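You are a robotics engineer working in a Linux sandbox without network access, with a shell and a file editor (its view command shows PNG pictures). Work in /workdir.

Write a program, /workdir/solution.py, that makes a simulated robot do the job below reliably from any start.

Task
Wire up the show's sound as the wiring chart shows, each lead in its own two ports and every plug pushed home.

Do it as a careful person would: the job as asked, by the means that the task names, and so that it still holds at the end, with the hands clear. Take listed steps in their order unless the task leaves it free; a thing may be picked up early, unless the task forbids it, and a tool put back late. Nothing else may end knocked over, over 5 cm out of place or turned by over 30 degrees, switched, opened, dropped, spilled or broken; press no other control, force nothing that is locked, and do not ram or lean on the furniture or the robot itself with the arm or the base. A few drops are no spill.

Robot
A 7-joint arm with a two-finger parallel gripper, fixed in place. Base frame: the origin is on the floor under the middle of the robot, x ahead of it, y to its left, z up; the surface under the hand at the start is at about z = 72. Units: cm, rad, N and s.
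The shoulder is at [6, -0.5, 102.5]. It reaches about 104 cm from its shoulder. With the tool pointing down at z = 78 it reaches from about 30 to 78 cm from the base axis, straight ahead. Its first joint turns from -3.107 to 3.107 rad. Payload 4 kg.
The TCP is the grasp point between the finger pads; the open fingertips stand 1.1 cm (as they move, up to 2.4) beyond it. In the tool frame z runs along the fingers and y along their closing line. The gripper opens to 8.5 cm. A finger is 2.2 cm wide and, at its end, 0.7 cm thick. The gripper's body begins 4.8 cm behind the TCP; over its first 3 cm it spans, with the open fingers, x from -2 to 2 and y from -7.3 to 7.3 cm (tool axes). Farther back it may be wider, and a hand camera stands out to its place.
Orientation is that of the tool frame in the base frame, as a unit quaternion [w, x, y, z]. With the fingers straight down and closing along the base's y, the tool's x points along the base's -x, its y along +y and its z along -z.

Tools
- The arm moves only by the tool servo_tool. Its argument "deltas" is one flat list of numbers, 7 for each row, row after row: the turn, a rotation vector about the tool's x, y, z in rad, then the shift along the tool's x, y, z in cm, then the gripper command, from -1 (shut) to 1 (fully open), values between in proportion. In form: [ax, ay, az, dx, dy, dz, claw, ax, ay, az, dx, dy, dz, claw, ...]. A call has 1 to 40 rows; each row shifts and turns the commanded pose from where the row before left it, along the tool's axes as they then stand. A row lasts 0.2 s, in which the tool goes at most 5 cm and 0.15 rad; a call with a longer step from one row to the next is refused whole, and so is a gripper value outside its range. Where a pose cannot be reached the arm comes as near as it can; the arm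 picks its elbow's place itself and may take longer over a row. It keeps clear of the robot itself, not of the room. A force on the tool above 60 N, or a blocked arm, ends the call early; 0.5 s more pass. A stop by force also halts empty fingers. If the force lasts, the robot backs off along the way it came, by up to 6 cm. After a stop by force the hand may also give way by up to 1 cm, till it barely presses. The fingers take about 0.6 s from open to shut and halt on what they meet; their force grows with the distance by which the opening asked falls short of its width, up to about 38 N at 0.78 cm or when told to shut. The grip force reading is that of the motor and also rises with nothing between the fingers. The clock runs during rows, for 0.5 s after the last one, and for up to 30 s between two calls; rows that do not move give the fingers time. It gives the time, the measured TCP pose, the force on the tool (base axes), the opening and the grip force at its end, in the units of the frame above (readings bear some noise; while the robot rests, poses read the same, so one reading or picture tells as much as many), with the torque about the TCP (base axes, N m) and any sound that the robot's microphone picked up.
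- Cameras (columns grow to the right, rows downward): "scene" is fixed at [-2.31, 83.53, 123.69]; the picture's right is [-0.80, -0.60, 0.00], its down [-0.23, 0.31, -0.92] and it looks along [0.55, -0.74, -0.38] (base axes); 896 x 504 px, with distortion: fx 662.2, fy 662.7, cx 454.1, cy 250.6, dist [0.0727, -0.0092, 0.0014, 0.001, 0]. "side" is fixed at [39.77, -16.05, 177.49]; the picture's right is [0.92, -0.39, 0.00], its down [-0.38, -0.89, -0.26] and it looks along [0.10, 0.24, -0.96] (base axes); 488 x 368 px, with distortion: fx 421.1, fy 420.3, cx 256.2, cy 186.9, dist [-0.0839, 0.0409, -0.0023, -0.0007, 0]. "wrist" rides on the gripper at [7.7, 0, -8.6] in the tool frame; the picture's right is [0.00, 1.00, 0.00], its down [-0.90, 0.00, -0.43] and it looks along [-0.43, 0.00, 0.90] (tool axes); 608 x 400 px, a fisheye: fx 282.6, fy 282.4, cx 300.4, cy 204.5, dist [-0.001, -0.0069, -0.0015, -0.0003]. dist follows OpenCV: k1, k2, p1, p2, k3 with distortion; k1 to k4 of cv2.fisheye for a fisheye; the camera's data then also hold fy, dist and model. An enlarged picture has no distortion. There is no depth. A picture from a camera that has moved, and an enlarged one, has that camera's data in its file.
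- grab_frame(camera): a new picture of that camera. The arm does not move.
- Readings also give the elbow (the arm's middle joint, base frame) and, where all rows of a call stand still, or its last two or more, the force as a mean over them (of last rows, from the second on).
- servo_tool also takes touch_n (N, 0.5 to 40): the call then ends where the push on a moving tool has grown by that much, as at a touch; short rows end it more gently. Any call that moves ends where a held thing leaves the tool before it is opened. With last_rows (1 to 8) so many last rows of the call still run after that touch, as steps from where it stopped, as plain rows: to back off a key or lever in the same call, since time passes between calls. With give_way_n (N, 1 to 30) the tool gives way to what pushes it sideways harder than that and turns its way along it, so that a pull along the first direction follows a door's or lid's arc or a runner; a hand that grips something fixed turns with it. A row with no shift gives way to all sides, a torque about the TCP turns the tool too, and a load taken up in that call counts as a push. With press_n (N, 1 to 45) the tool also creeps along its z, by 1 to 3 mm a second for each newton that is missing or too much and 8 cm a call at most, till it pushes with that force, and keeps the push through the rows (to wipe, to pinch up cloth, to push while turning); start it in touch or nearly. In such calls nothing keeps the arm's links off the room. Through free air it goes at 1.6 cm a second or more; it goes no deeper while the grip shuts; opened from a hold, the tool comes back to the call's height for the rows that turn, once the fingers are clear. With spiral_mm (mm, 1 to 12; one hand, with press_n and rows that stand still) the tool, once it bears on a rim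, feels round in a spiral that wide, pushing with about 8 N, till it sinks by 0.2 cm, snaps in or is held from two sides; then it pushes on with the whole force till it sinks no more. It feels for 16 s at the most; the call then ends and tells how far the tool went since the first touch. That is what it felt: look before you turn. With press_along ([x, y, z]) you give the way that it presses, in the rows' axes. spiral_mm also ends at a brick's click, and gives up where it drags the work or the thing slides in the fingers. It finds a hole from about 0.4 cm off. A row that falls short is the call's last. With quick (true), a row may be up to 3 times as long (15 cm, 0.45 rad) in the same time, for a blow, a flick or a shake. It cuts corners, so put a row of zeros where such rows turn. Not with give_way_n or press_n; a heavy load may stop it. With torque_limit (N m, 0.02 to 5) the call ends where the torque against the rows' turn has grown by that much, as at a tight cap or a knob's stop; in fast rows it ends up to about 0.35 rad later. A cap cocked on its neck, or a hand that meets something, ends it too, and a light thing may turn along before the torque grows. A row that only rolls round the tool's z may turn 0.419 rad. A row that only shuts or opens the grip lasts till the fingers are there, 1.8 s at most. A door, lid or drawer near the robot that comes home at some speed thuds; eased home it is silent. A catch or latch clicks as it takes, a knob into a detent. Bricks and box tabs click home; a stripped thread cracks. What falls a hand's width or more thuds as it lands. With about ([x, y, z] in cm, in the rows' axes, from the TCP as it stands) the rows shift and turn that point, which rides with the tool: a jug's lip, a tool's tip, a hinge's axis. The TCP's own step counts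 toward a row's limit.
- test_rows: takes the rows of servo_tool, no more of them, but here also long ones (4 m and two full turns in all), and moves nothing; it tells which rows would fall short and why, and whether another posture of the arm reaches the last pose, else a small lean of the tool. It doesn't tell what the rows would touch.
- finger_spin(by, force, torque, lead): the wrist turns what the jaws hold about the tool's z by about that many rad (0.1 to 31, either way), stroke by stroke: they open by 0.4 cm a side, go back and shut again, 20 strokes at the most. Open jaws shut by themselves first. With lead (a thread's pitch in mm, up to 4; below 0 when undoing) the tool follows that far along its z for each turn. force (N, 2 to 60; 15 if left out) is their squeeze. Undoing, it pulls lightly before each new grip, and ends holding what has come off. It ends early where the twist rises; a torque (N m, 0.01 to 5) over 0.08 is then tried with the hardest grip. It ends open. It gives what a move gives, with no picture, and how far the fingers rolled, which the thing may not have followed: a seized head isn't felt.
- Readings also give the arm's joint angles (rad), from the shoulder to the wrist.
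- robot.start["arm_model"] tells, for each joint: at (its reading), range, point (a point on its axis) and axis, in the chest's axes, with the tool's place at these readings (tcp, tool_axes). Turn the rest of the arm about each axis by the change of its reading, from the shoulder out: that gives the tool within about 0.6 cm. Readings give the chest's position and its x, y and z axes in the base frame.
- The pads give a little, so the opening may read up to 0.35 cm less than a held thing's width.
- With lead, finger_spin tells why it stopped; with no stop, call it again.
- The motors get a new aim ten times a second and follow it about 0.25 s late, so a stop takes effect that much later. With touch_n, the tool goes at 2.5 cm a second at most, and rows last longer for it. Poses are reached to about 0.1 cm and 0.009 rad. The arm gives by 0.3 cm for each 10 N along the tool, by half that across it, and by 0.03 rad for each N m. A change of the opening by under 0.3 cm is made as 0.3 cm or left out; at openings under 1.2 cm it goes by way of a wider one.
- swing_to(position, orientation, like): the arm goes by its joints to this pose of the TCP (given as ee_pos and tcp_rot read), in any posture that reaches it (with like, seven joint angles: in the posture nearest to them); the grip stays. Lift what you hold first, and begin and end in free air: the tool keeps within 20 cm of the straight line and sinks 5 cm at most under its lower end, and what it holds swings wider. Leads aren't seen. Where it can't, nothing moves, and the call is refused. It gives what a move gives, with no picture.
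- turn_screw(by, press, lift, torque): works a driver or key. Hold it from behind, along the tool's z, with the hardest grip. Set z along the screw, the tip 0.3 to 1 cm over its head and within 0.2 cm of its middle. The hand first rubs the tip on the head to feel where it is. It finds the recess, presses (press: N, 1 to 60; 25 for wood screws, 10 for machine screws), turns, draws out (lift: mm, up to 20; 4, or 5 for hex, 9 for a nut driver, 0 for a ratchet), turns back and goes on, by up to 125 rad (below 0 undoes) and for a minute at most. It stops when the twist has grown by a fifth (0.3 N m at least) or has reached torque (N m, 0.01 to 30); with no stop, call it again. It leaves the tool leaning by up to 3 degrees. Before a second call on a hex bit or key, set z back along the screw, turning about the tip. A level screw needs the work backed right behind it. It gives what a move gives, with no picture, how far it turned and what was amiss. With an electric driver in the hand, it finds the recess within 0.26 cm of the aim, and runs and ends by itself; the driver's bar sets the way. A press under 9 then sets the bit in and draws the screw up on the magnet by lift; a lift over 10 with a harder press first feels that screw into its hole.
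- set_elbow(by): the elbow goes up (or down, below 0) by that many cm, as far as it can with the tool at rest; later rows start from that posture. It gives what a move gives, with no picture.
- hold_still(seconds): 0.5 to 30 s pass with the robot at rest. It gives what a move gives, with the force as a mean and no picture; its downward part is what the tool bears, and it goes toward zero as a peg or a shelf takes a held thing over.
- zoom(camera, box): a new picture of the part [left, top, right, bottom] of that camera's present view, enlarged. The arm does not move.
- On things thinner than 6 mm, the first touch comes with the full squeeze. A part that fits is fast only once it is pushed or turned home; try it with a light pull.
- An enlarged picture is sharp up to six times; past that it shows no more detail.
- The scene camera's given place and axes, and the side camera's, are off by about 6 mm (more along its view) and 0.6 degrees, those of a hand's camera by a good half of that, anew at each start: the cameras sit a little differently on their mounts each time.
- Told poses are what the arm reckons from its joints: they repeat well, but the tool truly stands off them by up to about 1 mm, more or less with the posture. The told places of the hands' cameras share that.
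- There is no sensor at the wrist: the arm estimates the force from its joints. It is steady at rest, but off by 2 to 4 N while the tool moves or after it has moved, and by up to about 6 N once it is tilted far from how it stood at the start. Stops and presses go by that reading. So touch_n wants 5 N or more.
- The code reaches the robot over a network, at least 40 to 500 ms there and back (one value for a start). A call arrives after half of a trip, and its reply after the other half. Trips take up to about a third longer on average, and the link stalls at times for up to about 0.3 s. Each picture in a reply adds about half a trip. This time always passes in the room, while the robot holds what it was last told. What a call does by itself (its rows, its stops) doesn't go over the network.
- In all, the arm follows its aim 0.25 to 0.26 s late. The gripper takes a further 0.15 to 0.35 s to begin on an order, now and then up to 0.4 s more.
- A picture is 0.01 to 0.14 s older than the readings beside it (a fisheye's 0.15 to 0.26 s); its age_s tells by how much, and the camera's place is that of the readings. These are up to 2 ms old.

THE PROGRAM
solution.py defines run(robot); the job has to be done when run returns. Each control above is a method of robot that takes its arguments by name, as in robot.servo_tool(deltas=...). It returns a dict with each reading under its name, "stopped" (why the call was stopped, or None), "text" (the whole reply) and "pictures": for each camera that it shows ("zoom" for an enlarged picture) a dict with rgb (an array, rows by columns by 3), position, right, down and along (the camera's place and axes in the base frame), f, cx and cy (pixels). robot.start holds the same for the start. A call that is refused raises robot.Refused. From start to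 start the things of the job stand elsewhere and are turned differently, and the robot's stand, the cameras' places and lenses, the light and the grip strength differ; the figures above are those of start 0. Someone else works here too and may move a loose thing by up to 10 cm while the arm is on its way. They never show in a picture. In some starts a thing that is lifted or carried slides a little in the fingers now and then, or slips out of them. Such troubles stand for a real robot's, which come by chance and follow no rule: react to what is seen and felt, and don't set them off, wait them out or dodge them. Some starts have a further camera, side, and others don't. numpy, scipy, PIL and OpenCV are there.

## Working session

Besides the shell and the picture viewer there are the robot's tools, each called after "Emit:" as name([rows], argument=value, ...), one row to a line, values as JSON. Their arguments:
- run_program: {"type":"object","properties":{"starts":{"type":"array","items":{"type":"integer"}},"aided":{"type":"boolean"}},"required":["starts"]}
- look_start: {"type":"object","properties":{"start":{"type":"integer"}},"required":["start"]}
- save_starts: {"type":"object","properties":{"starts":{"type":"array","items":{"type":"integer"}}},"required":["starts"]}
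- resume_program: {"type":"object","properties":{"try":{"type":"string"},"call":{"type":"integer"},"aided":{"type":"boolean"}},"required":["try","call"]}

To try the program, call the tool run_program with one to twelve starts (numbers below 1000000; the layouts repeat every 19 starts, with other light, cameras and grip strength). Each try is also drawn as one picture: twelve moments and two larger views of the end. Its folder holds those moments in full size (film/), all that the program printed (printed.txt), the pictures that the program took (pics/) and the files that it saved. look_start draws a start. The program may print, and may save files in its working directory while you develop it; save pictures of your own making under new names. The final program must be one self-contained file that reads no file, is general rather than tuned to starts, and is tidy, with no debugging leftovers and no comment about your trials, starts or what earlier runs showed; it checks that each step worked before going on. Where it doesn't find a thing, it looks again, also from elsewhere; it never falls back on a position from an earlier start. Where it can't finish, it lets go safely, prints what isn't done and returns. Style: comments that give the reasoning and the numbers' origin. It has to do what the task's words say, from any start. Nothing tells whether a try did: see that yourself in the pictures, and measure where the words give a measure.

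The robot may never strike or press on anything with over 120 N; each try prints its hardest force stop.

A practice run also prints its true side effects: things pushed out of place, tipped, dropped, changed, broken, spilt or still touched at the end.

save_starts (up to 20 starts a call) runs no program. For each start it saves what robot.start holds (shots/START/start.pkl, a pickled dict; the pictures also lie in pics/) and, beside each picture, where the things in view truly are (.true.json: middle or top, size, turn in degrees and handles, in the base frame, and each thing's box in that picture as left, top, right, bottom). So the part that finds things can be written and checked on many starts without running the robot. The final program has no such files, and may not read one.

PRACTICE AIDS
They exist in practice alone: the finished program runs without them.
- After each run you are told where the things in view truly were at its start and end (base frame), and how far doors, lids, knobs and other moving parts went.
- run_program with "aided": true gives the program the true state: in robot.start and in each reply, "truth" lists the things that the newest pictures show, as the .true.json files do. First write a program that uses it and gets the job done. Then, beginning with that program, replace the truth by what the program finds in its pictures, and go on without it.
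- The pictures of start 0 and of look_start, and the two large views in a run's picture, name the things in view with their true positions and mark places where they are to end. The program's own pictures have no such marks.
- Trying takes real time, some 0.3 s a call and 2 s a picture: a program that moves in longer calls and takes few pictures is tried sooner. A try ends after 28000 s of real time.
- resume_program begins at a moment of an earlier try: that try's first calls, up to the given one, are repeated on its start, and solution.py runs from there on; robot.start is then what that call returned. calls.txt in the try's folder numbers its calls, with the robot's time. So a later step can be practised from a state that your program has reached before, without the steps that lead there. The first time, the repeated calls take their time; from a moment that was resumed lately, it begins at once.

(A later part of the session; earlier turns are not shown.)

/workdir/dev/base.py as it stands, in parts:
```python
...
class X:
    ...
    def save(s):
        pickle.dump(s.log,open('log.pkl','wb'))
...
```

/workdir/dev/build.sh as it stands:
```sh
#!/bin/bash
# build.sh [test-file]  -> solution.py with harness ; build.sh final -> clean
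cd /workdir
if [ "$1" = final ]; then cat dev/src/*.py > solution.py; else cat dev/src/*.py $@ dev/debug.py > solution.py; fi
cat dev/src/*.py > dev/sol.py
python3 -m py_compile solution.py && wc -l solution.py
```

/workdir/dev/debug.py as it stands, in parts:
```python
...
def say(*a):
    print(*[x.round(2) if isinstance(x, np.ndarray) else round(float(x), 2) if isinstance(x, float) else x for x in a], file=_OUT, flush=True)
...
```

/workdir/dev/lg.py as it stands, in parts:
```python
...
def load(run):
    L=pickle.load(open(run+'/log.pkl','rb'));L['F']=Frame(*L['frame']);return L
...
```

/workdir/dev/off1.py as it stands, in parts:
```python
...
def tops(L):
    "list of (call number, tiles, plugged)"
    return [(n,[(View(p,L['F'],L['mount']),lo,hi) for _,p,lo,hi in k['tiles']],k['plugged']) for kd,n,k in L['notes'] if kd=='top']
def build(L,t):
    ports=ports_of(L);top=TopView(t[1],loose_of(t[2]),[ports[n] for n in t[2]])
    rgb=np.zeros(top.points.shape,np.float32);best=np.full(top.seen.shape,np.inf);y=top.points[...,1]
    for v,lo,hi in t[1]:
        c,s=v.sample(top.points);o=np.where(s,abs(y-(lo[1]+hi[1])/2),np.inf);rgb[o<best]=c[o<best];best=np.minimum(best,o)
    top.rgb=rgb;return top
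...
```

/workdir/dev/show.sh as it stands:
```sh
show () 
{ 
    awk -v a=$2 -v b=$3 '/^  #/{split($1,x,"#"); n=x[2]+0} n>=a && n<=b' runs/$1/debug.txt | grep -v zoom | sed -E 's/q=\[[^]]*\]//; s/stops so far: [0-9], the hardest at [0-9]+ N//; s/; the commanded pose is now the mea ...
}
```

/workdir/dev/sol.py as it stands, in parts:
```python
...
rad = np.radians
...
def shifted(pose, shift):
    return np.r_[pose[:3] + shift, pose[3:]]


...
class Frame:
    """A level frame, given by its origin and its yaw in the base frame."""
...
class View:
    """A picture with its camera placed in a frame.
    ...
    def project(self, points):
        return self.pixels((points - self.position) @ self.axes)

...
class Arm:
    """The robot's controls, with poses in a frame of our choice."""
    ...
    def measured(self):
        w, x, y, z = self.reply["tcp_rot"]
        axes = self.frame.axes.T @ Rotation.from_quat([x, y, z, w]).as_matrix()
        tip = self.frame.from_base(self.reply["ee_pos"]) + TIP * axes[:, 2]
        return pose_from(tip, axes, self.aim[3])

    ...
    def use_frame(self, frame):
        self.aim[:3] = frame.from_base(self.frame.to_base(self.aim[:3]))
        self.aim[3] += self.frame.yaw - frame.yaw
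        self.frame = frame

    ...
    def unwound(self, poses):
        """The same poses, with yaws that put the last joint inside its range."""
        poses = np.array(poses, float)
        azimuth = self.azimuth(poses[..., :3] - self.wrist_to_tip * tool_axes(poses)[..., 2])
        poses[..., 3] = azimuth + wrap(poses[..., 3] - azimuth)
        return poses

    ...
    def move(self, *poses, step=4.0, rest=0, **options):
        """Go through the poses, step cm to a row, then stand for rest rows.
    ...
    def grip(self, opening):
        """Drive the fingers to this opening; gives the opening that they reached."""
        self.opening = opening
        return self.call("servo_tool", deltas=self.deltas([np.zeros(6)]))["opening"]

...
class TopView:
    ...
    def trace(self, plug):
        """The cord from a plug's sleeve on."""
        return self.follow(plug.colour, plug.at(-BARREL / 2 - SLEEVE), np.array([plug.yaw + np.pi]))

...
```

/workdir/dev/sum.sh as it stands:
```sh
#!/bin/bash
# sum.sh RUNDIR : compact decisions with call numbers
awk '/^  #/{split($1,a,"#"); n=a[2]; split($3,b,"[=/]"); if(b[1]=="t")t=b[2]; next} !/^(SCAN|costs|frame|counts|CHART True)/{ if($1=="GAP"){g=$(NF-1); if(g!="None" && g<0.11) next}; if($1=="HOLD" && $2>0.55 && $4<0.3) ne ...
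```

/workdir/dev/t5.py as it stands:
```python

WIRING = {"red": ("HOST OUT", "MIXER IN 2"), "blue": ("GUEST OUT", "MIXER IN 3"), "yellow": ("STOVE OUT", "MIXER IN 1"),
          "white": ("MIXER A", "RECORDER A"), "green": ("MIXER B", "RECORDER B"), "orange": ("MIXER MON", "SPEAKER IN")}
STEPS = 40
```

```bash
cd /workdir; dev/sum.sh runs/023_start20 170 | uniq -f2 | head -50; echo; dev/sum.sh runs/023_start26 170 | head -60
```

```text
#58 t57 GRASP green RECORDER B [-5.0 -11.9] [-5.0 -12.4 0.5] [82.1 13 -9] 2.4 cost 0.6
#87 t97 SHIFT cord green [-1.8 -13.7] 76.5 at [-2.8 -17.5 0.2] [6.0 0 0] behind 3.9 cost 1.3 by [-6 15] 0.0
#112 t137 GRASP green MIXER B [-8.0 1] [-8.1 0.5 0.3] [81.6 17 0] 2.4 cost 0.0
#140 t176 GRASP yellow STOVE OUT [-6.2 6.7] [-6.4 7.1 0.3] [-66.7 17 0] 2.2 cost 0.0
#164 t209 SHIFT cord yellow [-2.9 8.4] -64.2 at [-4.6 11.9 0.2] [25.7 0 0] behind 3.9 cost 0.9 by [-5 0] 0.0
#186 t240 GRASP yellow MIXER IN 1 [-8.3 8.2] [-8.5 8.7 0.3] [-71.5 17 0] 2.2 cost 0.0
#214 t280 GRASP orange SPEAKER IN [-13.7 -5.7] [-13.6 -6.2 0.5] [99.7 13 -9] 2.4 cost 0.7
#246 t329 GRASP orange MIXER MON [-12.9 -21.7] [-12.8 -22.2 0.3] [100.4 17 0] 2.4 cost 0.0
#257 t351 NOSNAP [0.7 -0.0 -0.1]
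#262 t356 GAP MIXER MON 0.7 0.860354
#267 t374 AGAIN MIXER MON 0.7 True
#284 t391 GRASP blue GUEST OUT [-19.1 5.5] [-19.4 5.9 0.3] [-59.5 17 0] 2.2 cost 0.0
#311 t429 GRASP blue MIXER IN 3 [-17.1 9.3] [-17.4 9.7 0.3] [-56.4 17 0] 2.2 cost 0.0
#336 t463 SHIFT cord red [-16.0 17.2] -85.3 at [-16.5 21.1 0.2] [80.6 0 0] behind 3.9 cost 2.2 by [-2 -8] 0.0
#347 t486 TROUBLE the arm was stopped on its way

#61 t84 SHIFT barrel green [-5.2 -15.4] 109.8 at [-5.2 -15.3 0.1] [109.5 0 -8] behind 0.0 cost 0.8 by [-3 -2] 0.0
#84 t120 GRASP green RECORDER B [-8.1 -17.2] [-8.0 -17.6 0.3] [109.4 17 0] 2.4 cost 0.0
#109 t159 SHIFT cord green [-2.1 -14.7] 83.8 at [-2.7 -19.1 0.2] [6.3 0 0] behind 4.4 cost 0.9 by [-6 0] 0.0
#133 t198 GRASP green MIXER B [-8.0 -14.6] [-8.0 -15.1 0.3] [86.3 17 0] 2.4 cost 0.0
#162 t243 GRASP yellow STOVE OUT [-7.4 12.5] [-7.5 13.0 0.2] [-76.5 13 0] 2.2 cost 0.3
#191 t289 SHIFT barrel yellow [-3.7 13.4] -77.5 at [-3.6 13.4 0.4] [104.3 0 -20] behind 0.0 cost 1.6 by [-4 -2] 15.0
#217 t331 GRASP yellow MIXER IN 1 [-7.5 11.4] [-7.7 11.9 0.3] [-66.8 17 0] 2.2 cost 0.0
#245 t374 GRASP orange SPEAKER IN [-13.8 -0.9] [-14.0 -1.4 0.4] [67.8 17 -3] 2.4 cost 0.1
#272 t416 GRASP orange MIXER MON [-11.0 -2.0] [-11.1 -2.5 0.3] [82.9 17 0] 2.4 cost 0.0
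#305 t468 GRASP red HOST OUT [-15.2 4.9] [-15.3 5.4 0.3] [-82.6 17 0] 2.2 cost 0.3
#329 t508 SHIFT cord red [-13.6 18.1] -74.7 at [-14.8 21.9 0.2] [152.2 0 0] behind 3.9 cost 1.8 by [-8 -10] 0.0
#351 t550 GRASP red MIXER IN 2 [-22.2 8.4] [-22.2 8.9 0.3] [-100.1 17 0] 2.2 cost 0.9
#375 t589 TROUBLE no blue plug is seen
#396 t624 ENDS blue []
#396 t624 TROUBLE neither a blue plug nor a hold on its cord is seen
#409 t641 GAP GUEST OUT None 0.2487334
#412 t644 GAP GUEST OUT None 0.279952
#415 t647 GAP GUEST OUT None 0.2726622
#418 t651 GAP MIXER IN 3 None 0.247884
#421 t654 GAP MIXER IN 3 None 0.253736
#424 t657 GAP MIXER IN 3 None 0.200711
#424 t657 ENDS blue []
#424 t657 TROUBLE neither a blue plug nor a hold on its cord is seen
#441 t683 ENDS blue []
#441 t683 TROUBLE neither a blue plug nor a hold on its cord is seen
#455 t704 ENDS blue []
#455 t704 TROUBLE neither a blue plug nor a hold on its cord is seen
#473 t732 ENDS blue []
#473 t732 TROUBLE neither a blue plug nor a hold on its cord is seen
#489 t756 TROUBLE seen from close by, the plug can't be taken
#515 t801 TROUBLE the white plug is not where it was seen
#529 t823 SHIFT cord white [-21.8 -9.8] 113.3 at [-20.3 -13.4 0.2] [0.8 0 0] behind 3.9 cost 0.8 by [2 3] 0.0
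#551 t857 GRASP white RECORDER A [-19.6 -7] [-19.5 -7.4 0.3] [99.6 17 0] 2.4 cost 0.0
#579 t901 GRASP white MIXER A [-23.7 -8.7] [-23.4 -9.1 0.3] [115.0 17 0] 2.4 cost 1.6
#606 t942 GAP GUEST OUT None 0.2690388
#609 t945 GAP GUEST OUT None 0.3101188
#612 t948 GAP GUEST OUT None 0.2181919
#615 t952 GAP MIXER IN 3 None 0.292416
#618 t955 GAP MIXER IN 3 None 0.305338
#621 t958 GAP MIXER IN 3 None 0.2701538
#621 t958 ENDS blue []
#621 t958 TROUBLE neither a blue plug nor a hold on its cord is seen
#638 t984 ENDS blue []
#638 t984 TROUBLE neither a blue plug nor a hold on its cord is seen
#652 t1004 ENDS blue []
#652 t1004 TROUBLE neither a blue plug nor a hold on its cord is seen
#669 t1033 ENDS blue []
#669 t1033 TROUBLE neither a blue plug nor a hold on its cord is seen
#685 t1055 GAP GUEST OUT None 0.21786
#688 t1058 GAP GUEST OUT None 0.2334977
#691 t1061 GAP GUEST OUT None 0.238576
#694 t1065 GAP MIXER IN 3 None 0.230167
#697 t1068 GAP MIXER IN 3 None 0.2723266
#700 t1070 GAP MIXER IN 3 None 0.2548247
#700 t1070 ENDS blue []
#700 t1070 TROUBLE neither a blue plug nor a hold on its cord is seen
#716 t1095 ENDS blue []
#716 t1095 TROUBLE neither a blue plug nor a hold on its cord is seen
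#730 t1115 ENDS blue []
#730 t1115 TROUBLE neither a blue plug nor a hold on its cord is seen
```

View /workdir/runs/023_start20/film.png

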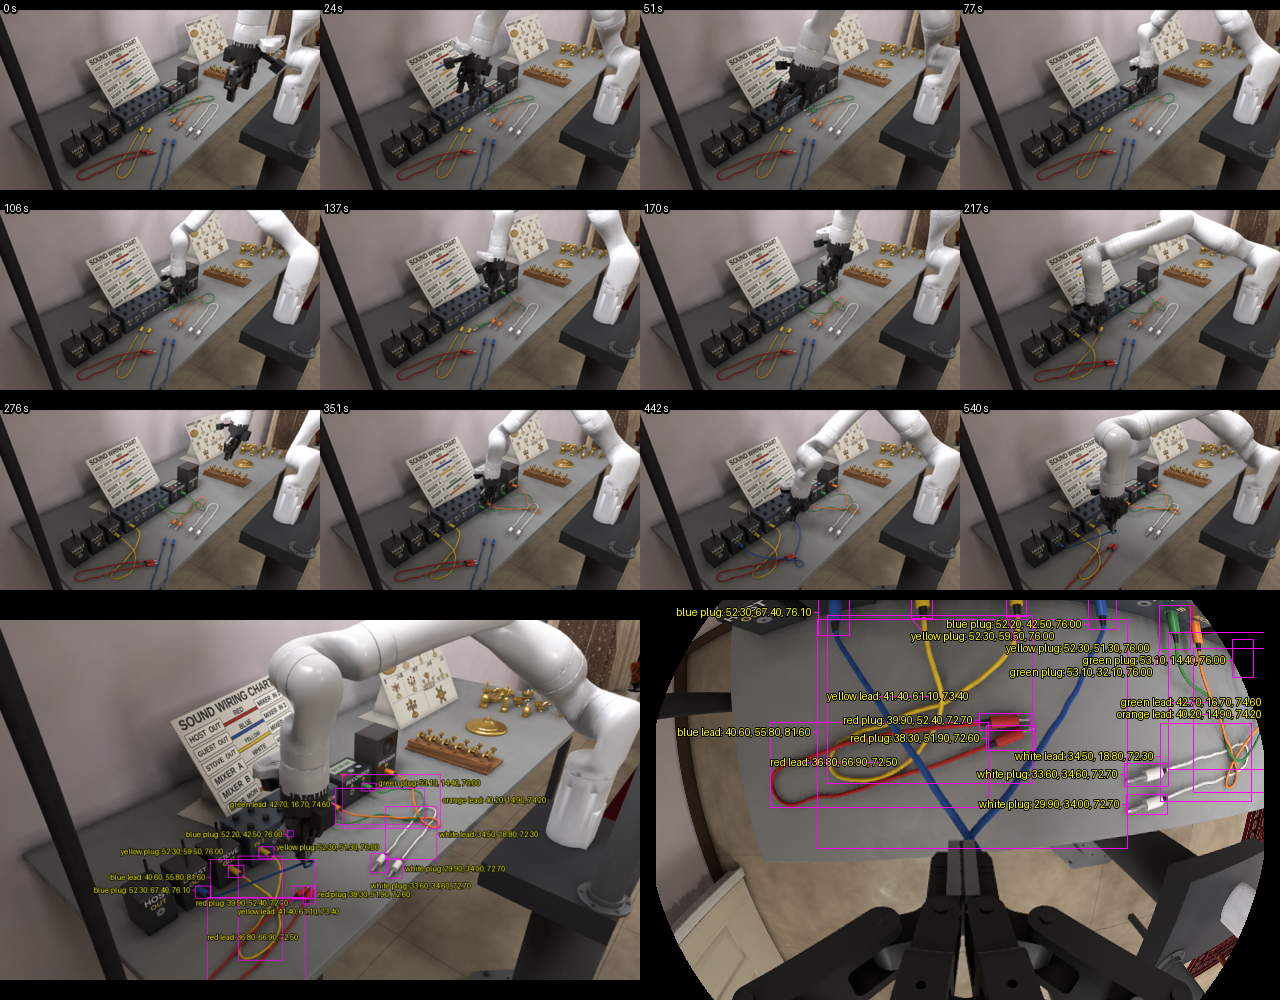

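```bash
cd /workdir; source dev/show.sh; show 023_start20 335 352 330; echo; show 023_start20 400 404 250; cat dev/strip.py; ls runs/023_start20/pics | sed -n '1,400p' | tr '\n' ' ' | tail -c 500
```

```text
 #335 servo t=463/629 [-20.2 -31.11 26.21] [ 0. 10. -0.] F[-3. 2. -1.] o=2.61 
SCAN r(-16.0 17.2 -85 0.57) r(-17.0 17.2 -99 0.57) w(-19.8 -5.7 99 0.91) w(-23.5 -6.4 99 0.86)
costs red None ('cord', np.float64(2.24))
SHIFT cord red [-16.05 17.22] -85.38 at [-16.55 21.15 0.28] [80.62 0. 0. ] behind 3.9 cost 2.24 by [-2. -8.] 0.0
 #338 servo t=470/635 [-16.52 21.17 7.12] [81. -0. -0.] F[-3. 1. 0.] o=0.00 
 #339 servo t=471/636 [-16.59 21.2 7.33] [81. 0. -0.] F[-3. 2. -1.] o=0.00 
 #340 servo t=474/639 [-16.54 21.19 1.88] [81. 0. -0.] F[-3. 1. -1.] o=0.00 {'touch_n': 12} 
 #341 servo t=476/642 [-16.51 21.21 0.39] [81. 0. -0.] F[-3. 2. 3.] o=0.00 {'touch_n': 12} 
 #342 servo t=477/644 [-16.49 21.23 0.34] [81. 0. -0.] F[-3. 1. 5.] o=0.00 
 #344 servo t=481/662 [-18.55 13.2 0.3 ] [81. 0. -0.] F[-2. 5. 2.] o=0.00 {'touch_n': 15} 
 #345 servo t=482/668 [-18.59 13.11 7.15] [81. 0. 0.] F[-2. -0. -2.] o=0.00 
 #347 servo t=486/676 [-19.75 18.4 13.89] [3. 9. 2.] F[ 7. -4. -5.] o=0.00 stops so far: 1 | stopped in row 13: the arm was blocked
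TROUBLE the arm was stopped on its way
 #349 servo t=487/680 [-19.55 21.1 9.59] [-1. 8. 4.] F[ 7. -5. -2.] o=0.00 stops so far: 2 | stopped in row 5: the arm was blocked
TROUBLE the arm was stopped on its way
 #351 servo t=489/685 [-20.96 19.03 11.69] [-3. 9. 1.] F[ 4. -3. -6.] o=0.00 stops so far: 3 | stopped in row 6: the arm was blocked
TROUBLE the arm was stopped on its way

 #401 servo t=537/804 [-20.48 20.87 10.94] [-5. 9. 4.] F[ 8. -8. 0.] o=0.00 stops so far: 28 | stopped in row 6: the arm was blocked
TROUBLE the arm was stopped on its way
 #403 servo t=539/809 [-21.84 19.27 11.21] [-3. 8. 1.] F[ 2. -4. -9.] o=0.00 stops so far: 29 | stopped in row 6: the arm was blocked
TROUBLE the arm was stopped on its way
 #404 servo t=540/813 [-19.84 18.17 14.91] [-4. 7. -4.] F[ 7. 8. -11.] o=0.00 stops so far: 30 | stopped in row 4: the arm was blocked
from off1 import *
# strip.py RUN scale cols n1 n2 ...  : wide scans at or before these calls ('c' suffix: close look, 'm': masks)
L=load(sys.argv[1]);ims=[]
for a in sys.argv[4:]:
    t=top_at(L,int(a.rstrip('cm')),'c' not in a);im=draw_top(t,'m' in a)
    ims.append(im if 'c' not in a else cv2.resize(im,None,fx=2,fy=2))
mont(ims,'dev/m1.png',int(sys.argv[3]),float(sys.argv[2]),sys.argv[4:])
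 280_zoom.png 289_zoom.json 289_zoom.png 297_zoom.json 297_zoom.png 308_zoom.json 308_zoom.png 311_zoom.json 311_zoom.png 314_zoom.json 314_zoom.png 317_zoom.json 317_zoom.png 320_zoom.json 320_zoom.png 329_zoom.json 329_zoom.png 336_zoom.json 336_zoom.png 340_zoom.json 340_zoom.png 343_zoom.json 343_zoom.png 346_zoom.json 346_zoom.png 349_zoom.json 349_zoom.png 359_zoom.json 359_zoom.png 366_zoom.json 366_zoom.png 369_zoom.json 369_zoom.png 372_zoom.json 372_zoom.png 375_zoom.json 375_zoom.png 
```

View /workdir/runs/023_start26/film.png

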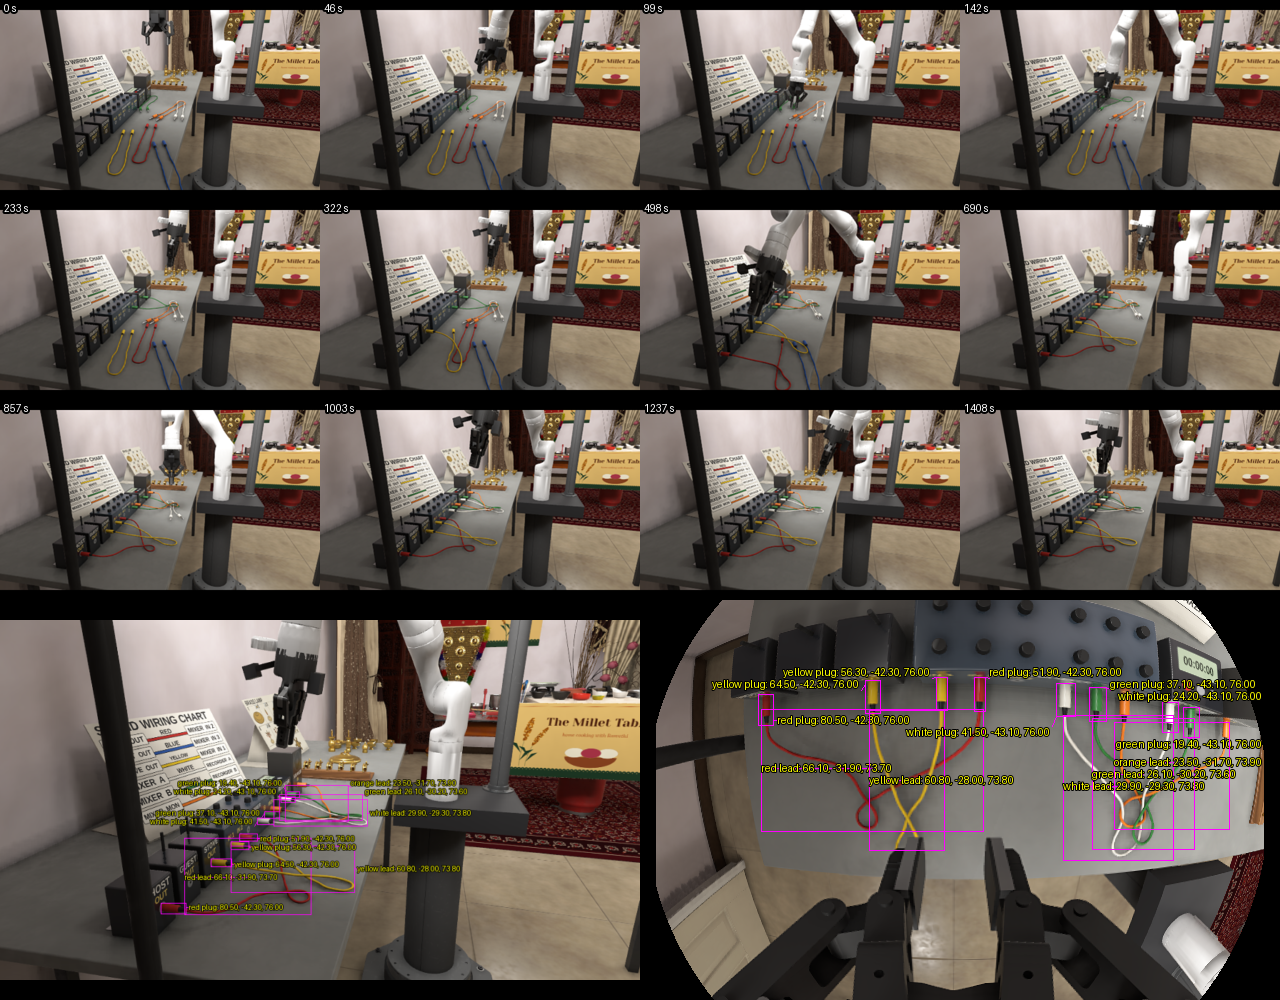

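```bash
cd /workdir; python3 dev/strip.py runs/023_start26 0.55 5 61 245 305 329 351 && cp dev/m1.png dev/m2.png; python3 dev/strip.py runs/023_start20 0.6 3 284 311 336; source dev/show.sh; show 023_start26 329 362 200
```

```text
SCAN r(-13.7 18.2 -74 0.79) b(-22.6 18.3 -59 0.99) b(-19.1 20.1 -58 0.94) w(-21.9 -9.9 113 0.71) w(-23.8 -9.6 119 0.58)
costs red None ('cord', np.float64(1.85))
SHIFT cord red [-13.68 18.18] -74.75 at [-14.8 21.91 0.28] [152.25 0. 0. ] behind 3.9 cost 1.85 by [ -8. -10.] 0.0
 #331 servo t=515/592 [-14.74 21.89 7.3 ] [152. -0. 0.] F[ 1. -0. 0.] o=0.00 
 #332 servo t=519/594 [-14.76 21.9 1.91] [152. -0. 0.] F[2. 0. 2.] o=0.00 {'touch_n': 12} 
 #333 servo t=521/596 [-14.79 21.92 0.42] [152. -0. -0.] F[ 1. -1. 4.] o=0.00 {'touch_n': 12} 
 #334 servo t=522/599 [-14.78 21.93 0.41] [152. -0. -0.] F[ 1. -1. 6.] o=0.00 
 #336 servo t=528/620 [-22.67 12.13 0.39] [152. -0. -0.] F[1. 4. 5.] o=0.00 {'touch_n': 15} heard: thud, thud, thud
 #337 servo t=530/625 [-22.76 11.92 7.24] [152. -0. -0.] F[-0. 0. -1.] o=0.00 
 #339 servo t=536/630 [-20.29 24. 29.15] [ 0. 10. 15.] F[-1. 2. -2.] o=0.00 
 #340 servo t=538/631 [-20.21 24.13 29.34] [-0. 10. 15.] F[-1. 1. -2.] o=0.00 
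 #343 servo t=541/634 [-20.35 -2.02 26.03] [ 0. 10. 0.] F[ 1. 1. -0.] o=0.00 
 #346 servo t=544/637 [-20.4 -24.97 26.02] [ 0. 10. 0.] F[-0. 1. -2.] o=0.00 
 #347 servo t=546/638 [-20.25 -24.98 26.02] [ 0. 10. 0.] F[-1. 2. -2.] o=0.00 
SCAN r(-22.3 8.5 -100 0.99) w(-21.9 -9.9 114 0.43) w(-23.8 -9.6 119 0.35)
 #350 servo t=550/642 [-26.63 12.16 15.02] [-40. 10. -0.] F[-0. -1. 1.] o=0.00 
GRASP red MIXER IN 2 [-22.29 8.41] [-22.2 8.9 0.35] [-100.13 17. 0. ] 2.2 cost 0.98
 #353 servo t=554/645 [-22.1 8.87 7.32] [-100. 17. -0.] F[-2. 1. 1.] o=2.20 
 #354 servo t=558/647 [-22.08 8.84 1.97] [-100. 17. -0.] F[1. 2. 2.] o=2.20 {'touch_n': 12} 
 #355 servo t=559/648 [-22.1 8.88 0.34] [-100. 17. -0.] F[-1. 2. 3.] o=2.20 {'touch_n': 12} 
 #356 servo t=561/650 [-22.07 8.87 0.36] [-100. 17. -0.] F[-1. 1. 3.] o=1.21 
 #358 servo t=566/664 [-4.69 7.36 3.73] [-0. 17. -0.] F[-0. 0. 1.] o=1.21 
HOLD 0.6306422 change 0.12 tilt 17.1 [1.98 0. 0.38]
 #360 servo t=568/669 [-3.57 7.33 3.72] [-0. 17. 0.] F[ 1. 2. -0.] o=1.21 
 #361 servo t=573/680 [-1.9 7.39 3.69] [ 0. 7. -2.] F[-14. -0. 2.] o=1.21 {'press_n': 32, 'spiral_mm': 3} the tool went since the first touch: [0.08, -1.48, 0.04] | heard: snap | stopped in row 3: it 
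 #362 servo t=575/682 [-1.9 7.4 3.7] [ 0. 7. -2.] F[-1. -1. -2.] o=2.55 
```

View /workdir/dev/m2.png

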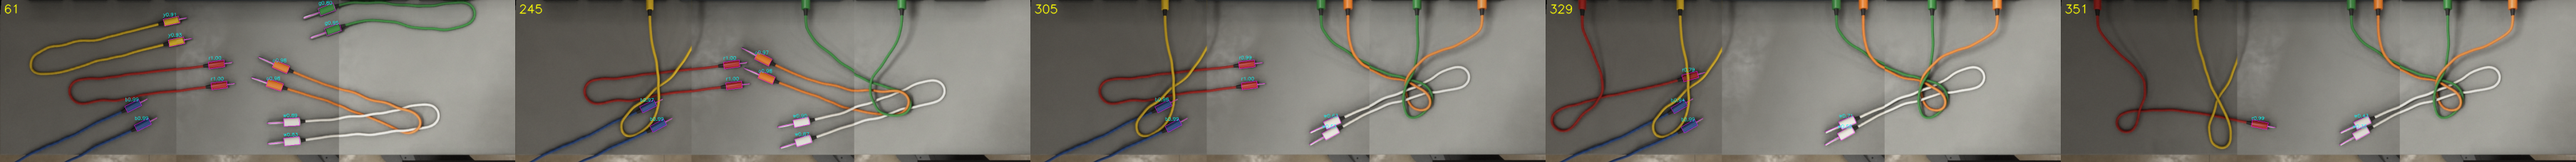

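View /workdir/dev/m1.png

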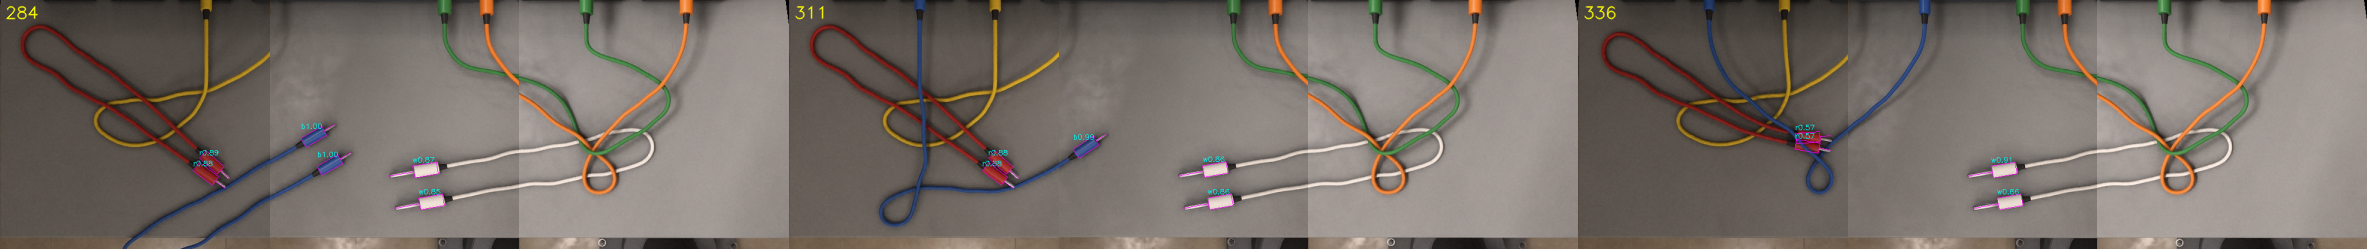

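```bash
cd /workdir; ls runs/023_start20 runs/023_start20/film; sed -n '370,390p' runs/023_start20/calls.txt | cut -c1-200
```

```text
runs/023_start20:
calls.txt
debug.txt
film
film.png
log.pkl
pics
printed.txt
solution.py

runs/023_start20/film:
00_0s.png
01_24s.png
02_51s.png
03_77s.png
04_106s.png
05_137s.png
06_170s.png
07_217s.png
08_276s.png
09_351s.png
10_442s.png
11_540s.png
370 506.5 s test_rows
371 508.3 s servo_tool
372 508.5 s test_rows
373 510.1 s servo_tool
374 510.3 s test_rows
375 512.1 s servo_tool
376 512.3 s test_rows
377 513.9 s servo_tool
378 514.1 s test_rows
379 515.9 s servo_tool
380 516.1 s test_rows
381 517.8 s servo_tool
382 518.0 s test_rows
383 519.7 s servo_tool
384 519.9 s test_rows
385 521.6 s servo_tool
386 521.8 s test_rows
387 523.5 s servo_tool
388 523.7 s test_rows
389 525.3 s servo_tool
390 525.5 s test_rows
```

```bash
cd /workdir; awk 'NR>=320 && NR<=350' runs/023_start20/calls.txt | tr '\n' ';'; python3 -c "
from PIL import Image
im=Image.open('runs/023_start20/film/11_540s.png');print(im.size)
W,H=im.size
im.crop((int(W*.35),int(H*.45),int(W*.65),int(H*.85))).resize((900,675),Image.LANCZOS).save('dev/m1.png')"
```

```text
320 442.4 s zoom;321 443.9 s servo_tool;322 449.5 s servo_tool;323 450.6 s servo_tool;324 452.2 s servo_tool;325 452.4 s test_rows;326 454.2 s servo_tool;327 454.2 s zoom;328 454.5 s test_rows;329 457.1 s servo_tool;330 457.1 s zoom;331 457.4 s test_rows;332 460.0 s servo_tool;333 460.1 s zoom;334 460.3 s test_rows;335 463.1 s servo_tool;336 463.1 s zoom;337 465.4 s test_rows;338 469.6 s servo_tool;339 470.9 s servo_tool;340 474.2 s servo_tool;341 475.8 s servo_tool;342 476.8 s servo_tool;343 476.9 s test_rows;344 480.8 s servo_tool;345 482.4 s servo_tool;346 482.6 s test_rows;347 485.6 s servo_tool;348 485.9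 s test_rows;349 487.4 s servo_tool;350 487.6 s test_rows;(640, 400)
```

View /workdir/dev/m1.png

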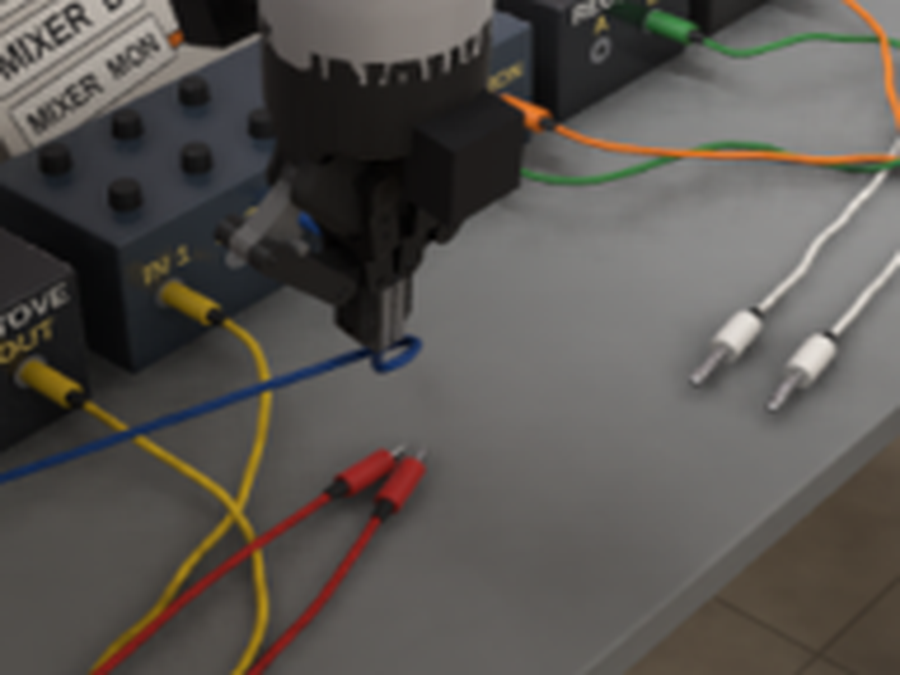

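```bash
cd /workdir; cat > dev/t8.py <<'F'

def run(robot):
    import pickle
    L = pickle.load(open('/workdir/runs/023_start20/log.pkl', 'rb')); now = robot.start; robot.start = L['start']
    arm = Arm(robot); arm.use_frame(Frame(*L['frame'])); arm.mount = L['mount']; arm.reply = now
    arm.aim = arm.unwound(arm.measured()); arm.opening = 0
    def pics():
        robot.zoom(camera='wrist', box=[220,170,380,290])
        v = View(L['start']['pictures']['scene'], arm.frame); px = v.project(arm.measured()[:3])
        robot.zoom(camera='scene', box=[px[0]-60,px[1]-45,px[0]+60,px[1]+45])
    arm.move(arm.aim, rest=3); pics()
    arm.grip(3.0); arm.move(arm.aim, rest=3); pics()
    arm.move(shifted(arm.aim,(0,0,4)), rest=3); pics()
F
dev/build.sh dev/t5.py dev/t8.py
```

```text
1796 solution.py
```

Emit:
resume_program(try="023_start20", call=347)

```text
start 20: the program ran to its end; ended at 498 s after 10 calls; force stops 0; side effects: sd blue lead is still touched; picture: runs/024_start20/film.png
truly, at the start (base frame, cm): red lead middle [45.2, 68.8, 72.5]; red plug middle [37.6, 55.4, 72.6], turned -108.0 degrees; red plug middle [39.4, 55.7, 72.6], turned -140.0 degrees; blue lead middle [28.6, 58.6, 72.2]; blue plug middle [34.4, 44.7, 72.6], turned -150.0 degrees; blue plug middle [37.7, 46.6, 72.6], turned -150.0 degrees; yellow lead middle [42.7, 60.3, 72.3]; yellow plug middle [47.4, 45.9, 72.6], turned 30.0 degrees; yellow plug middle [50.7, 47.4, 72.6], turned 179.0 degrees; white lead middle [34.5, 18.8, 72.3]; white plug middle [29.9, 34.0, 72.7], turned 173.0 degrees; white plug middle [33.6, 34.6, 72.7], turned 16.0 degrees; green lead middle [45.7, 12.6, 72.4]; green plug middle [48.5, 28.4, 72.7], turned 172.0 degrees; green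 plug middle [51.9, 26.8, 72.7], turned 166.0 degrees; orange lead middle [44.0, 19.0, 72.3]
truly, at the end (base frame, cm): red lead middle [36.8, 66.9, 72.5]; red plug middle [38.3, 51.9, 72.6], turned 166.0 degrees; red plug middle [39.9, 52.4, 72.7], turned -76.0 degrees; blue lead middle [41.2, 55.8, 82.7]; blue plug middle [52.3, 67.4, 76.0], turned -85.0 degrees; blue plug middle [52.3, 42.5, 76.0], turned -78.0 degrees; yellow lead middle [41.4, 61.1, 73.4]; yellow plug middle [52.3, 59.5, 76.0], turned -94.0 degrees; yellow plug middle [52.3, 51.3, 76.0], turned 105.0 degrees; white lead middle [34.5, 18.8, 72.3]; white plug middle [29.9, 34.0, 72.7], turned 170.0 degrees; white plug middle [33.6, 34.6, 72.7], turned 24.0 degrees; green lead middle [42.7, 16.7, 74.6]; green plug middle [53.1, 14.4, 76.0], turned 89.0 degrees; green plug middle [53.1, 32.1, 76.0], turned -86.0 degrees; orange lead middle [40.2, 14.9, 74.2]
```

```bash
cd /workdir; cat runs/024_start20/debug.txt | grep -v zoom| cut -c1-200; python3 -c "
from PIL import Image
import glob
f=sorted(glob.glob('runs/024_start20/pics/*zoom.png'))[-6:];print(f)
m=Image.new('RGB',(1500,750))
for i,p in enumerate(f): m.paste(Image.open(p).resize((500,375)),(500*(i//2),375*(i%2)))
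m.save('dev/m1.png')"
```

```text
  #1 servo t=487/4 [-20.08  18.36  13.59] [3. 9. 2.] F[ 4. -6. -6.] o=0.00 q=[ 1.1  0.9 -0.1  1.1  0.2  1.1 -1.3]  stops so far: 1
  #4 servo t=494/25 [-19.69  17.97  13.39] [2. 9. 1.] F[-0.  1. -0.] o=3.16 q=[ 1.1  0.9 -0.1  1.1  0.2  1.1 -1.3]  stops so far: 1
  #5 servo t=496/29 [-19.69  17.97  13.39] [2. 9. 1.] F[0. 1. 0.] o=3.16 q=[ 1.1  0.9 -0.1  1.1  0.2  1.1 -1.3]  stops so far: 1
  #8 servo t=498/36 [-19.    17.95  16.66] [3. 9. 2.] F[ 17.  -5. -17.] o=2.81 q=[ 1.1  0.8 -0.1  1.1  0.2  1.2 -1.2]  stops so far: 1
['runs/024_start20/pics/390_zoom.png', 'runs/024_start20/pics/391_zoom.png', 'runs/024_start20/pics/395_zoom.png', 'runs/024_start20/pics/396_zoom.png', 'runs/024_start20/pics/398_zoom.png', 'runs/024_start20/pics/399_zoom.png']
```

View /workdir/dev/m1.png

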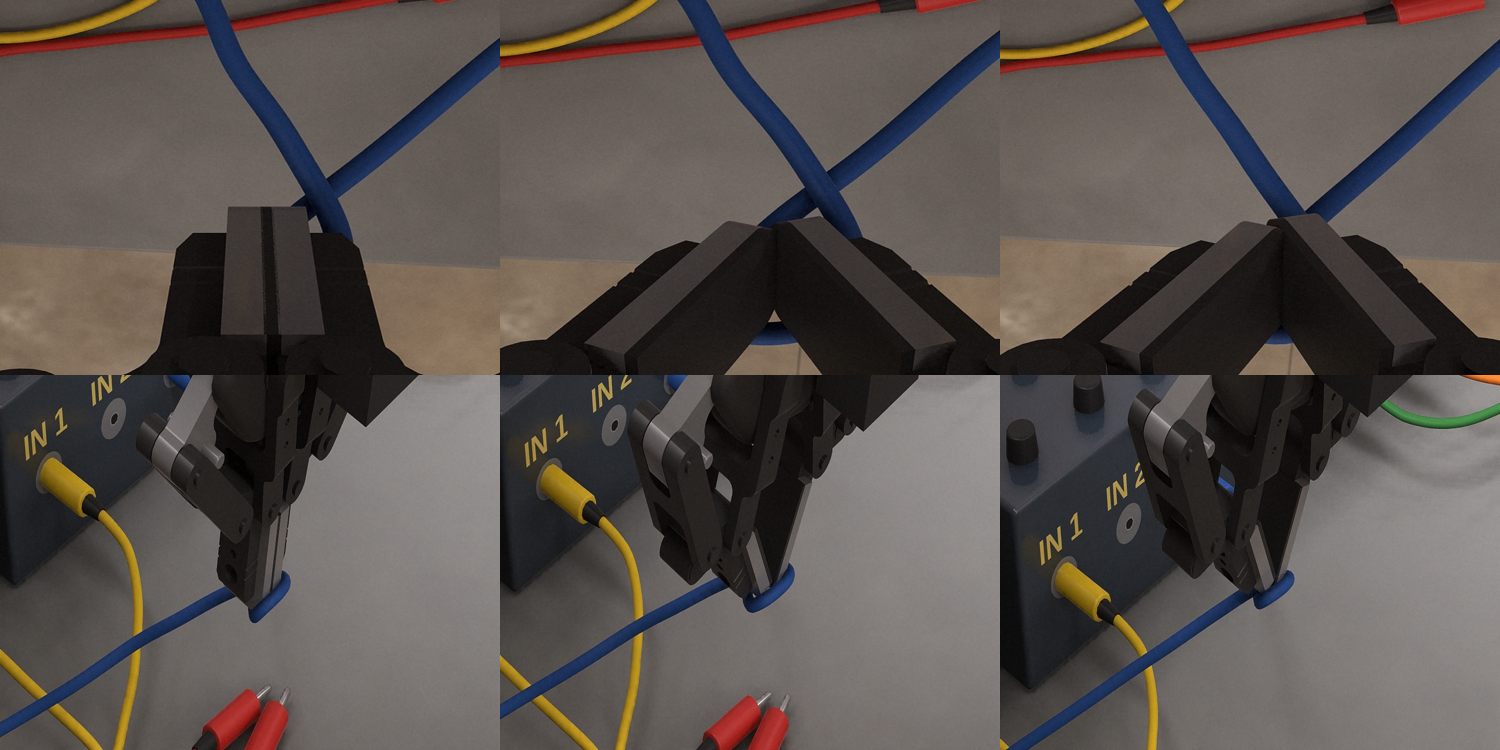

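```bash
cd /workdir; cat > dev/t8.py <<'F'

def run(robot):
    import pickle
    L = pickle.load(open('/workdir/runs/023_start20/log.pkl', 'rb')); now = robot.start; robot.start = L['start']
    arm = Arm(robot); arm.use_frame(Frame(*L['frame'])); arm.mount = L['mount']; arm.reply = now
    arm.aim = arm.unwound(arm.measured()); arm.opening = 0
    def pics():
        v = View(L['start']['pictures']['scene'], arm.frame); px = v.project(arm.measured()[:3])
        robot.zoom(camera='scene', box=[px[0]-80,px[1]-45,px[0]+80,px[1]+75])
    def test():
        p = arm.aim.copy()
        ok = arm.move(np.r_[p[:2], 26, p[3:]], step=2, touch_n=8); say('FREE', ok); pics()
        if not ok: arm.move(p, rest=2)
        return ok
    arm.move(np.r_[-10, 16, 7, 0, 0, 0], rest=3); pics()
    if test(): return
    arm.move(np.r_[-10, 16, 7, rad(150), 0, 0], rest=3); pics()
    if test(): return
    arm.move(np.r_[-10, 16, 7, rad(-90), 0, 0], rest=3); pics()
    if test(): return
F
dev/build.sh dev/t5.py dev/t8.py
cat > dev/zs.py <<'F'
import sys,glob
from PIL import Image
r=sorted(glob.glob('runs/0*'))[-1];n=sum(' zoom' in l for l in open(r+'/debug.txt'))
f=sorted(glob.glob(r+'/pics/*zoom.png'))[-n:]
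m=Image.new('RGB',(400*min(n,4),300*((n+3)//4)))
for i,p in enumerate(f): m.paste(Image.open(p).resize((400,300)),(400*(i%4),300*(i//4)))
m.save('dev/m1.png')
import re
for l in open(r+'/debug.txt'):
    if 'zoom' not in l: print(re.sub(r'q=\[[^]]*\]| +',' ',l.rstrip())[:170])
F
```

```text
1803 solution.py
```

Emit:
resume_program(try="023_start20", call=347)

```text
start 20: the program ran to its end; ended at 496 s after 4 calls; force stops 0; side effects: none; picture: runs/025_start20/film.png
truly, at the start (base frame, cm): red lead middle [45.2, 68.8, 72.5]; red plug middle [37.6, 55.4, 72.6], turned -108.0 degrees; red plug middle [39.4, 55.7, 72.6], turned -140.0 degrees; blue lead middle [28.6, 58.6, 72.2]; blue plug middle [34.4, 44.7, 72.6], turned -150.0 degrees; blue plug middle [37.7, 46.6, 72.6], turned -150.0 degrees; yellow lead middle [42.7, 60.3, 72.3]; yellow plug middle [47.4, 45.9, 72.6], turned 30.0 degrees; yellow plug middle [50.7, 47.4, 72.6], turned 179.0 degrees; white lead middle [34.5, 18.8, 72.3]; white plug middle [29.9, 34.0, 72.7], turned 173.0 degrees; white plug middle [33.6, 34.6, 72.7], turned 16.0 degrees; green lead middle [45.7, 12.6, 72.4]; green plug middle [48.5, 28.4, 72.7], turned 172.0 degrees; green plug middle [51.9, 26.8, 72.7], turned 166.0 degrees; orange lead middle [44.0, 19.0, 72.3]
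truly, at the end (base frame, cm): red lead middle [36.8, 66.9, 72.5]; red plug middle [38.3, 51.9, 72.6], turned 177.0 degrees; red plug middle [39.9, 52.4, 72.7], turned -76.0 degrees; blue lead middle [39.6, 55.6, 74.1]; blue plug middle [52.3, 67.4, 76.0], turned -88.0 degrees; blue plug middle [52.3, 42.5, 76.0], turned -85.0 degrees; yellow lead middle [41.4, 61.1, 73.4]; yellow plug middle [52.3, 59.5, 76.0], turned -94.0 degrees; yellow plug middle [52.3, 51.3, 76.0], turned 105.0 degrees; white lead middle [34.5, 18.8, 72.3]; white plug middle [29.9, 34.0, 72.7], turned 170.0 degrees; white plug middle [33.6, 34.6, 72.7], turned 24.0 degrees; green lead middle [42.7, 16.7, 74.6]; green plug middle [53.1, 14.4, 76.0], turned 89.0 degrees; green plug middle [53.1, 32.1, 76.0], turned -86.0 degrees; orange lead middle [40.2, 14.9, 74.2]
```

```bash
cd /workdir; python3 dev/zs.py
```

```text
 #1 servo t=488/4 [-11.07 16.88 6.88] [ 1. -1. 1.] F[-2. 0. -1.] o=0.00   stops so far: 1
 #3 servo t=496/12 [-10.79 16.55 25.91] [ 1. -1. 1.] F[-3. 1. -1.] o=0.00   {'touch_n': 8} stops so far: 1
FREE True
```

View /workdir/dev/m1.png

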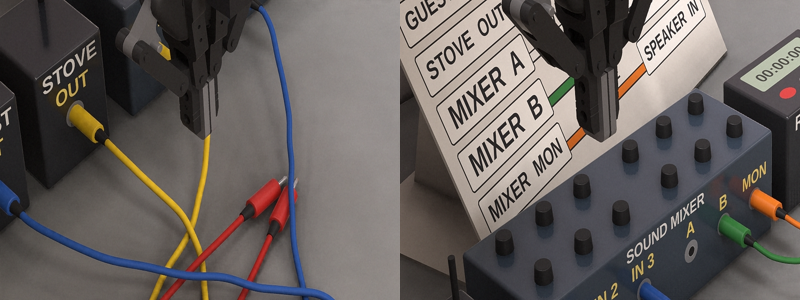

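```bash
cd /workdir; dev/build.sh dev/t5.py >/dev/null; cat > dev/off4.py <<'F'
from off1 import *
for r in sys.argv[1:]:
    L=load(r);out=[]
    for t in [t for t in tops(L) if len(t[1])>1][::2][:8]:
        top=build(L,t);m={}
        for p in top.plugs:
            if not any(n in t[2] for n in W[p.colour]): m[p.colour]=min(m.get(p.colour,0),top.trace(p)[:,0].min(),p.middle[0])
        out.append(','.join('%s%.0f'%(c[0],-v) for c,v in m.items() if v<-24) or '-')
    print(r[5:],int(r.split('start')[1])%19,' '.join(out),flush=True)
F
(timeout 560 python3 dev/off4.py runs/023_start* > /tmp/a.txt &  timeout 560 python3 dev/off4.py runs/021_start{14,15,16,17,19,21} runs/018_start{5,8,12,13} runs/017_start9 > /tmp/b.txt; wait); cat /tmp/a.txt /tmp/b.txt
```

```text
023_start20 1 b29 b29 b29 b29 b29 -
023_start22 3 w26,o29 w26,o29 w26,o29 w26,o29 w26,o29 w25 - -
023_start23 4 b28 b28 b27 b29 b29 b29 - -
023_start25 6 - b24 b24 b24 b24 b24 b28 b28
023_start26 7 b29,w25 b29,w25 b29,w25 b29,w25 b29 b29 - -
023_start29 10 r26,w29 r26,w29 r26,w29 r26,w29 r26,w29 b28,w29 b28,w29 b27,w29
023_start37 18 b28,w26 b28,w26 b28,w26 b28,w26 b28,w26 b29,w26 w26 -
023_start49 11 - - - - - - - -
021_start14 14 r25,w24 r25,w24 r25,w24 r25,w24 r25,w27 r25,w27 w27 w27
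021_start15 15 b29,w28 b29,w28 b29,w28 b29,w28 b29,w28 b29,w29 w29 r27,w29
021_start16 16 w29 w29 w29 b24,w29 b24,w29,o25 b24,w29 b24,w29 w29
021_start17 17 w25 w25 w25 w25 b24,w25 b24,w25 b24,w26 w26
021_start19 0 b24,w29 b24,w29 b24,w29 b24,w29 b24,w29 b24,w29 b24,w29 b25,w29
021_start21 2 b29,w29 b29,w29 b29,w29 b29,w29 b29,w29 b29,w29 b29,w29 w29
018_start5 5 w28 w28 w28 w28 w28 w28 w28 -
018_start8 8 b29,w29 b29,w29 b29,w29 b29,w29 b29,w29 b29,w29 b29 -
018_start12 12 r26,b29,w29 r26,b29,w29 r26,b29,w29 r26,b29,w29 r26,b29,w29 b29,w29 b29,w29 b29
018_start13 13 w26 w26 w26 w26 w26 w26 w26 w26
017_start9 9 w29
```

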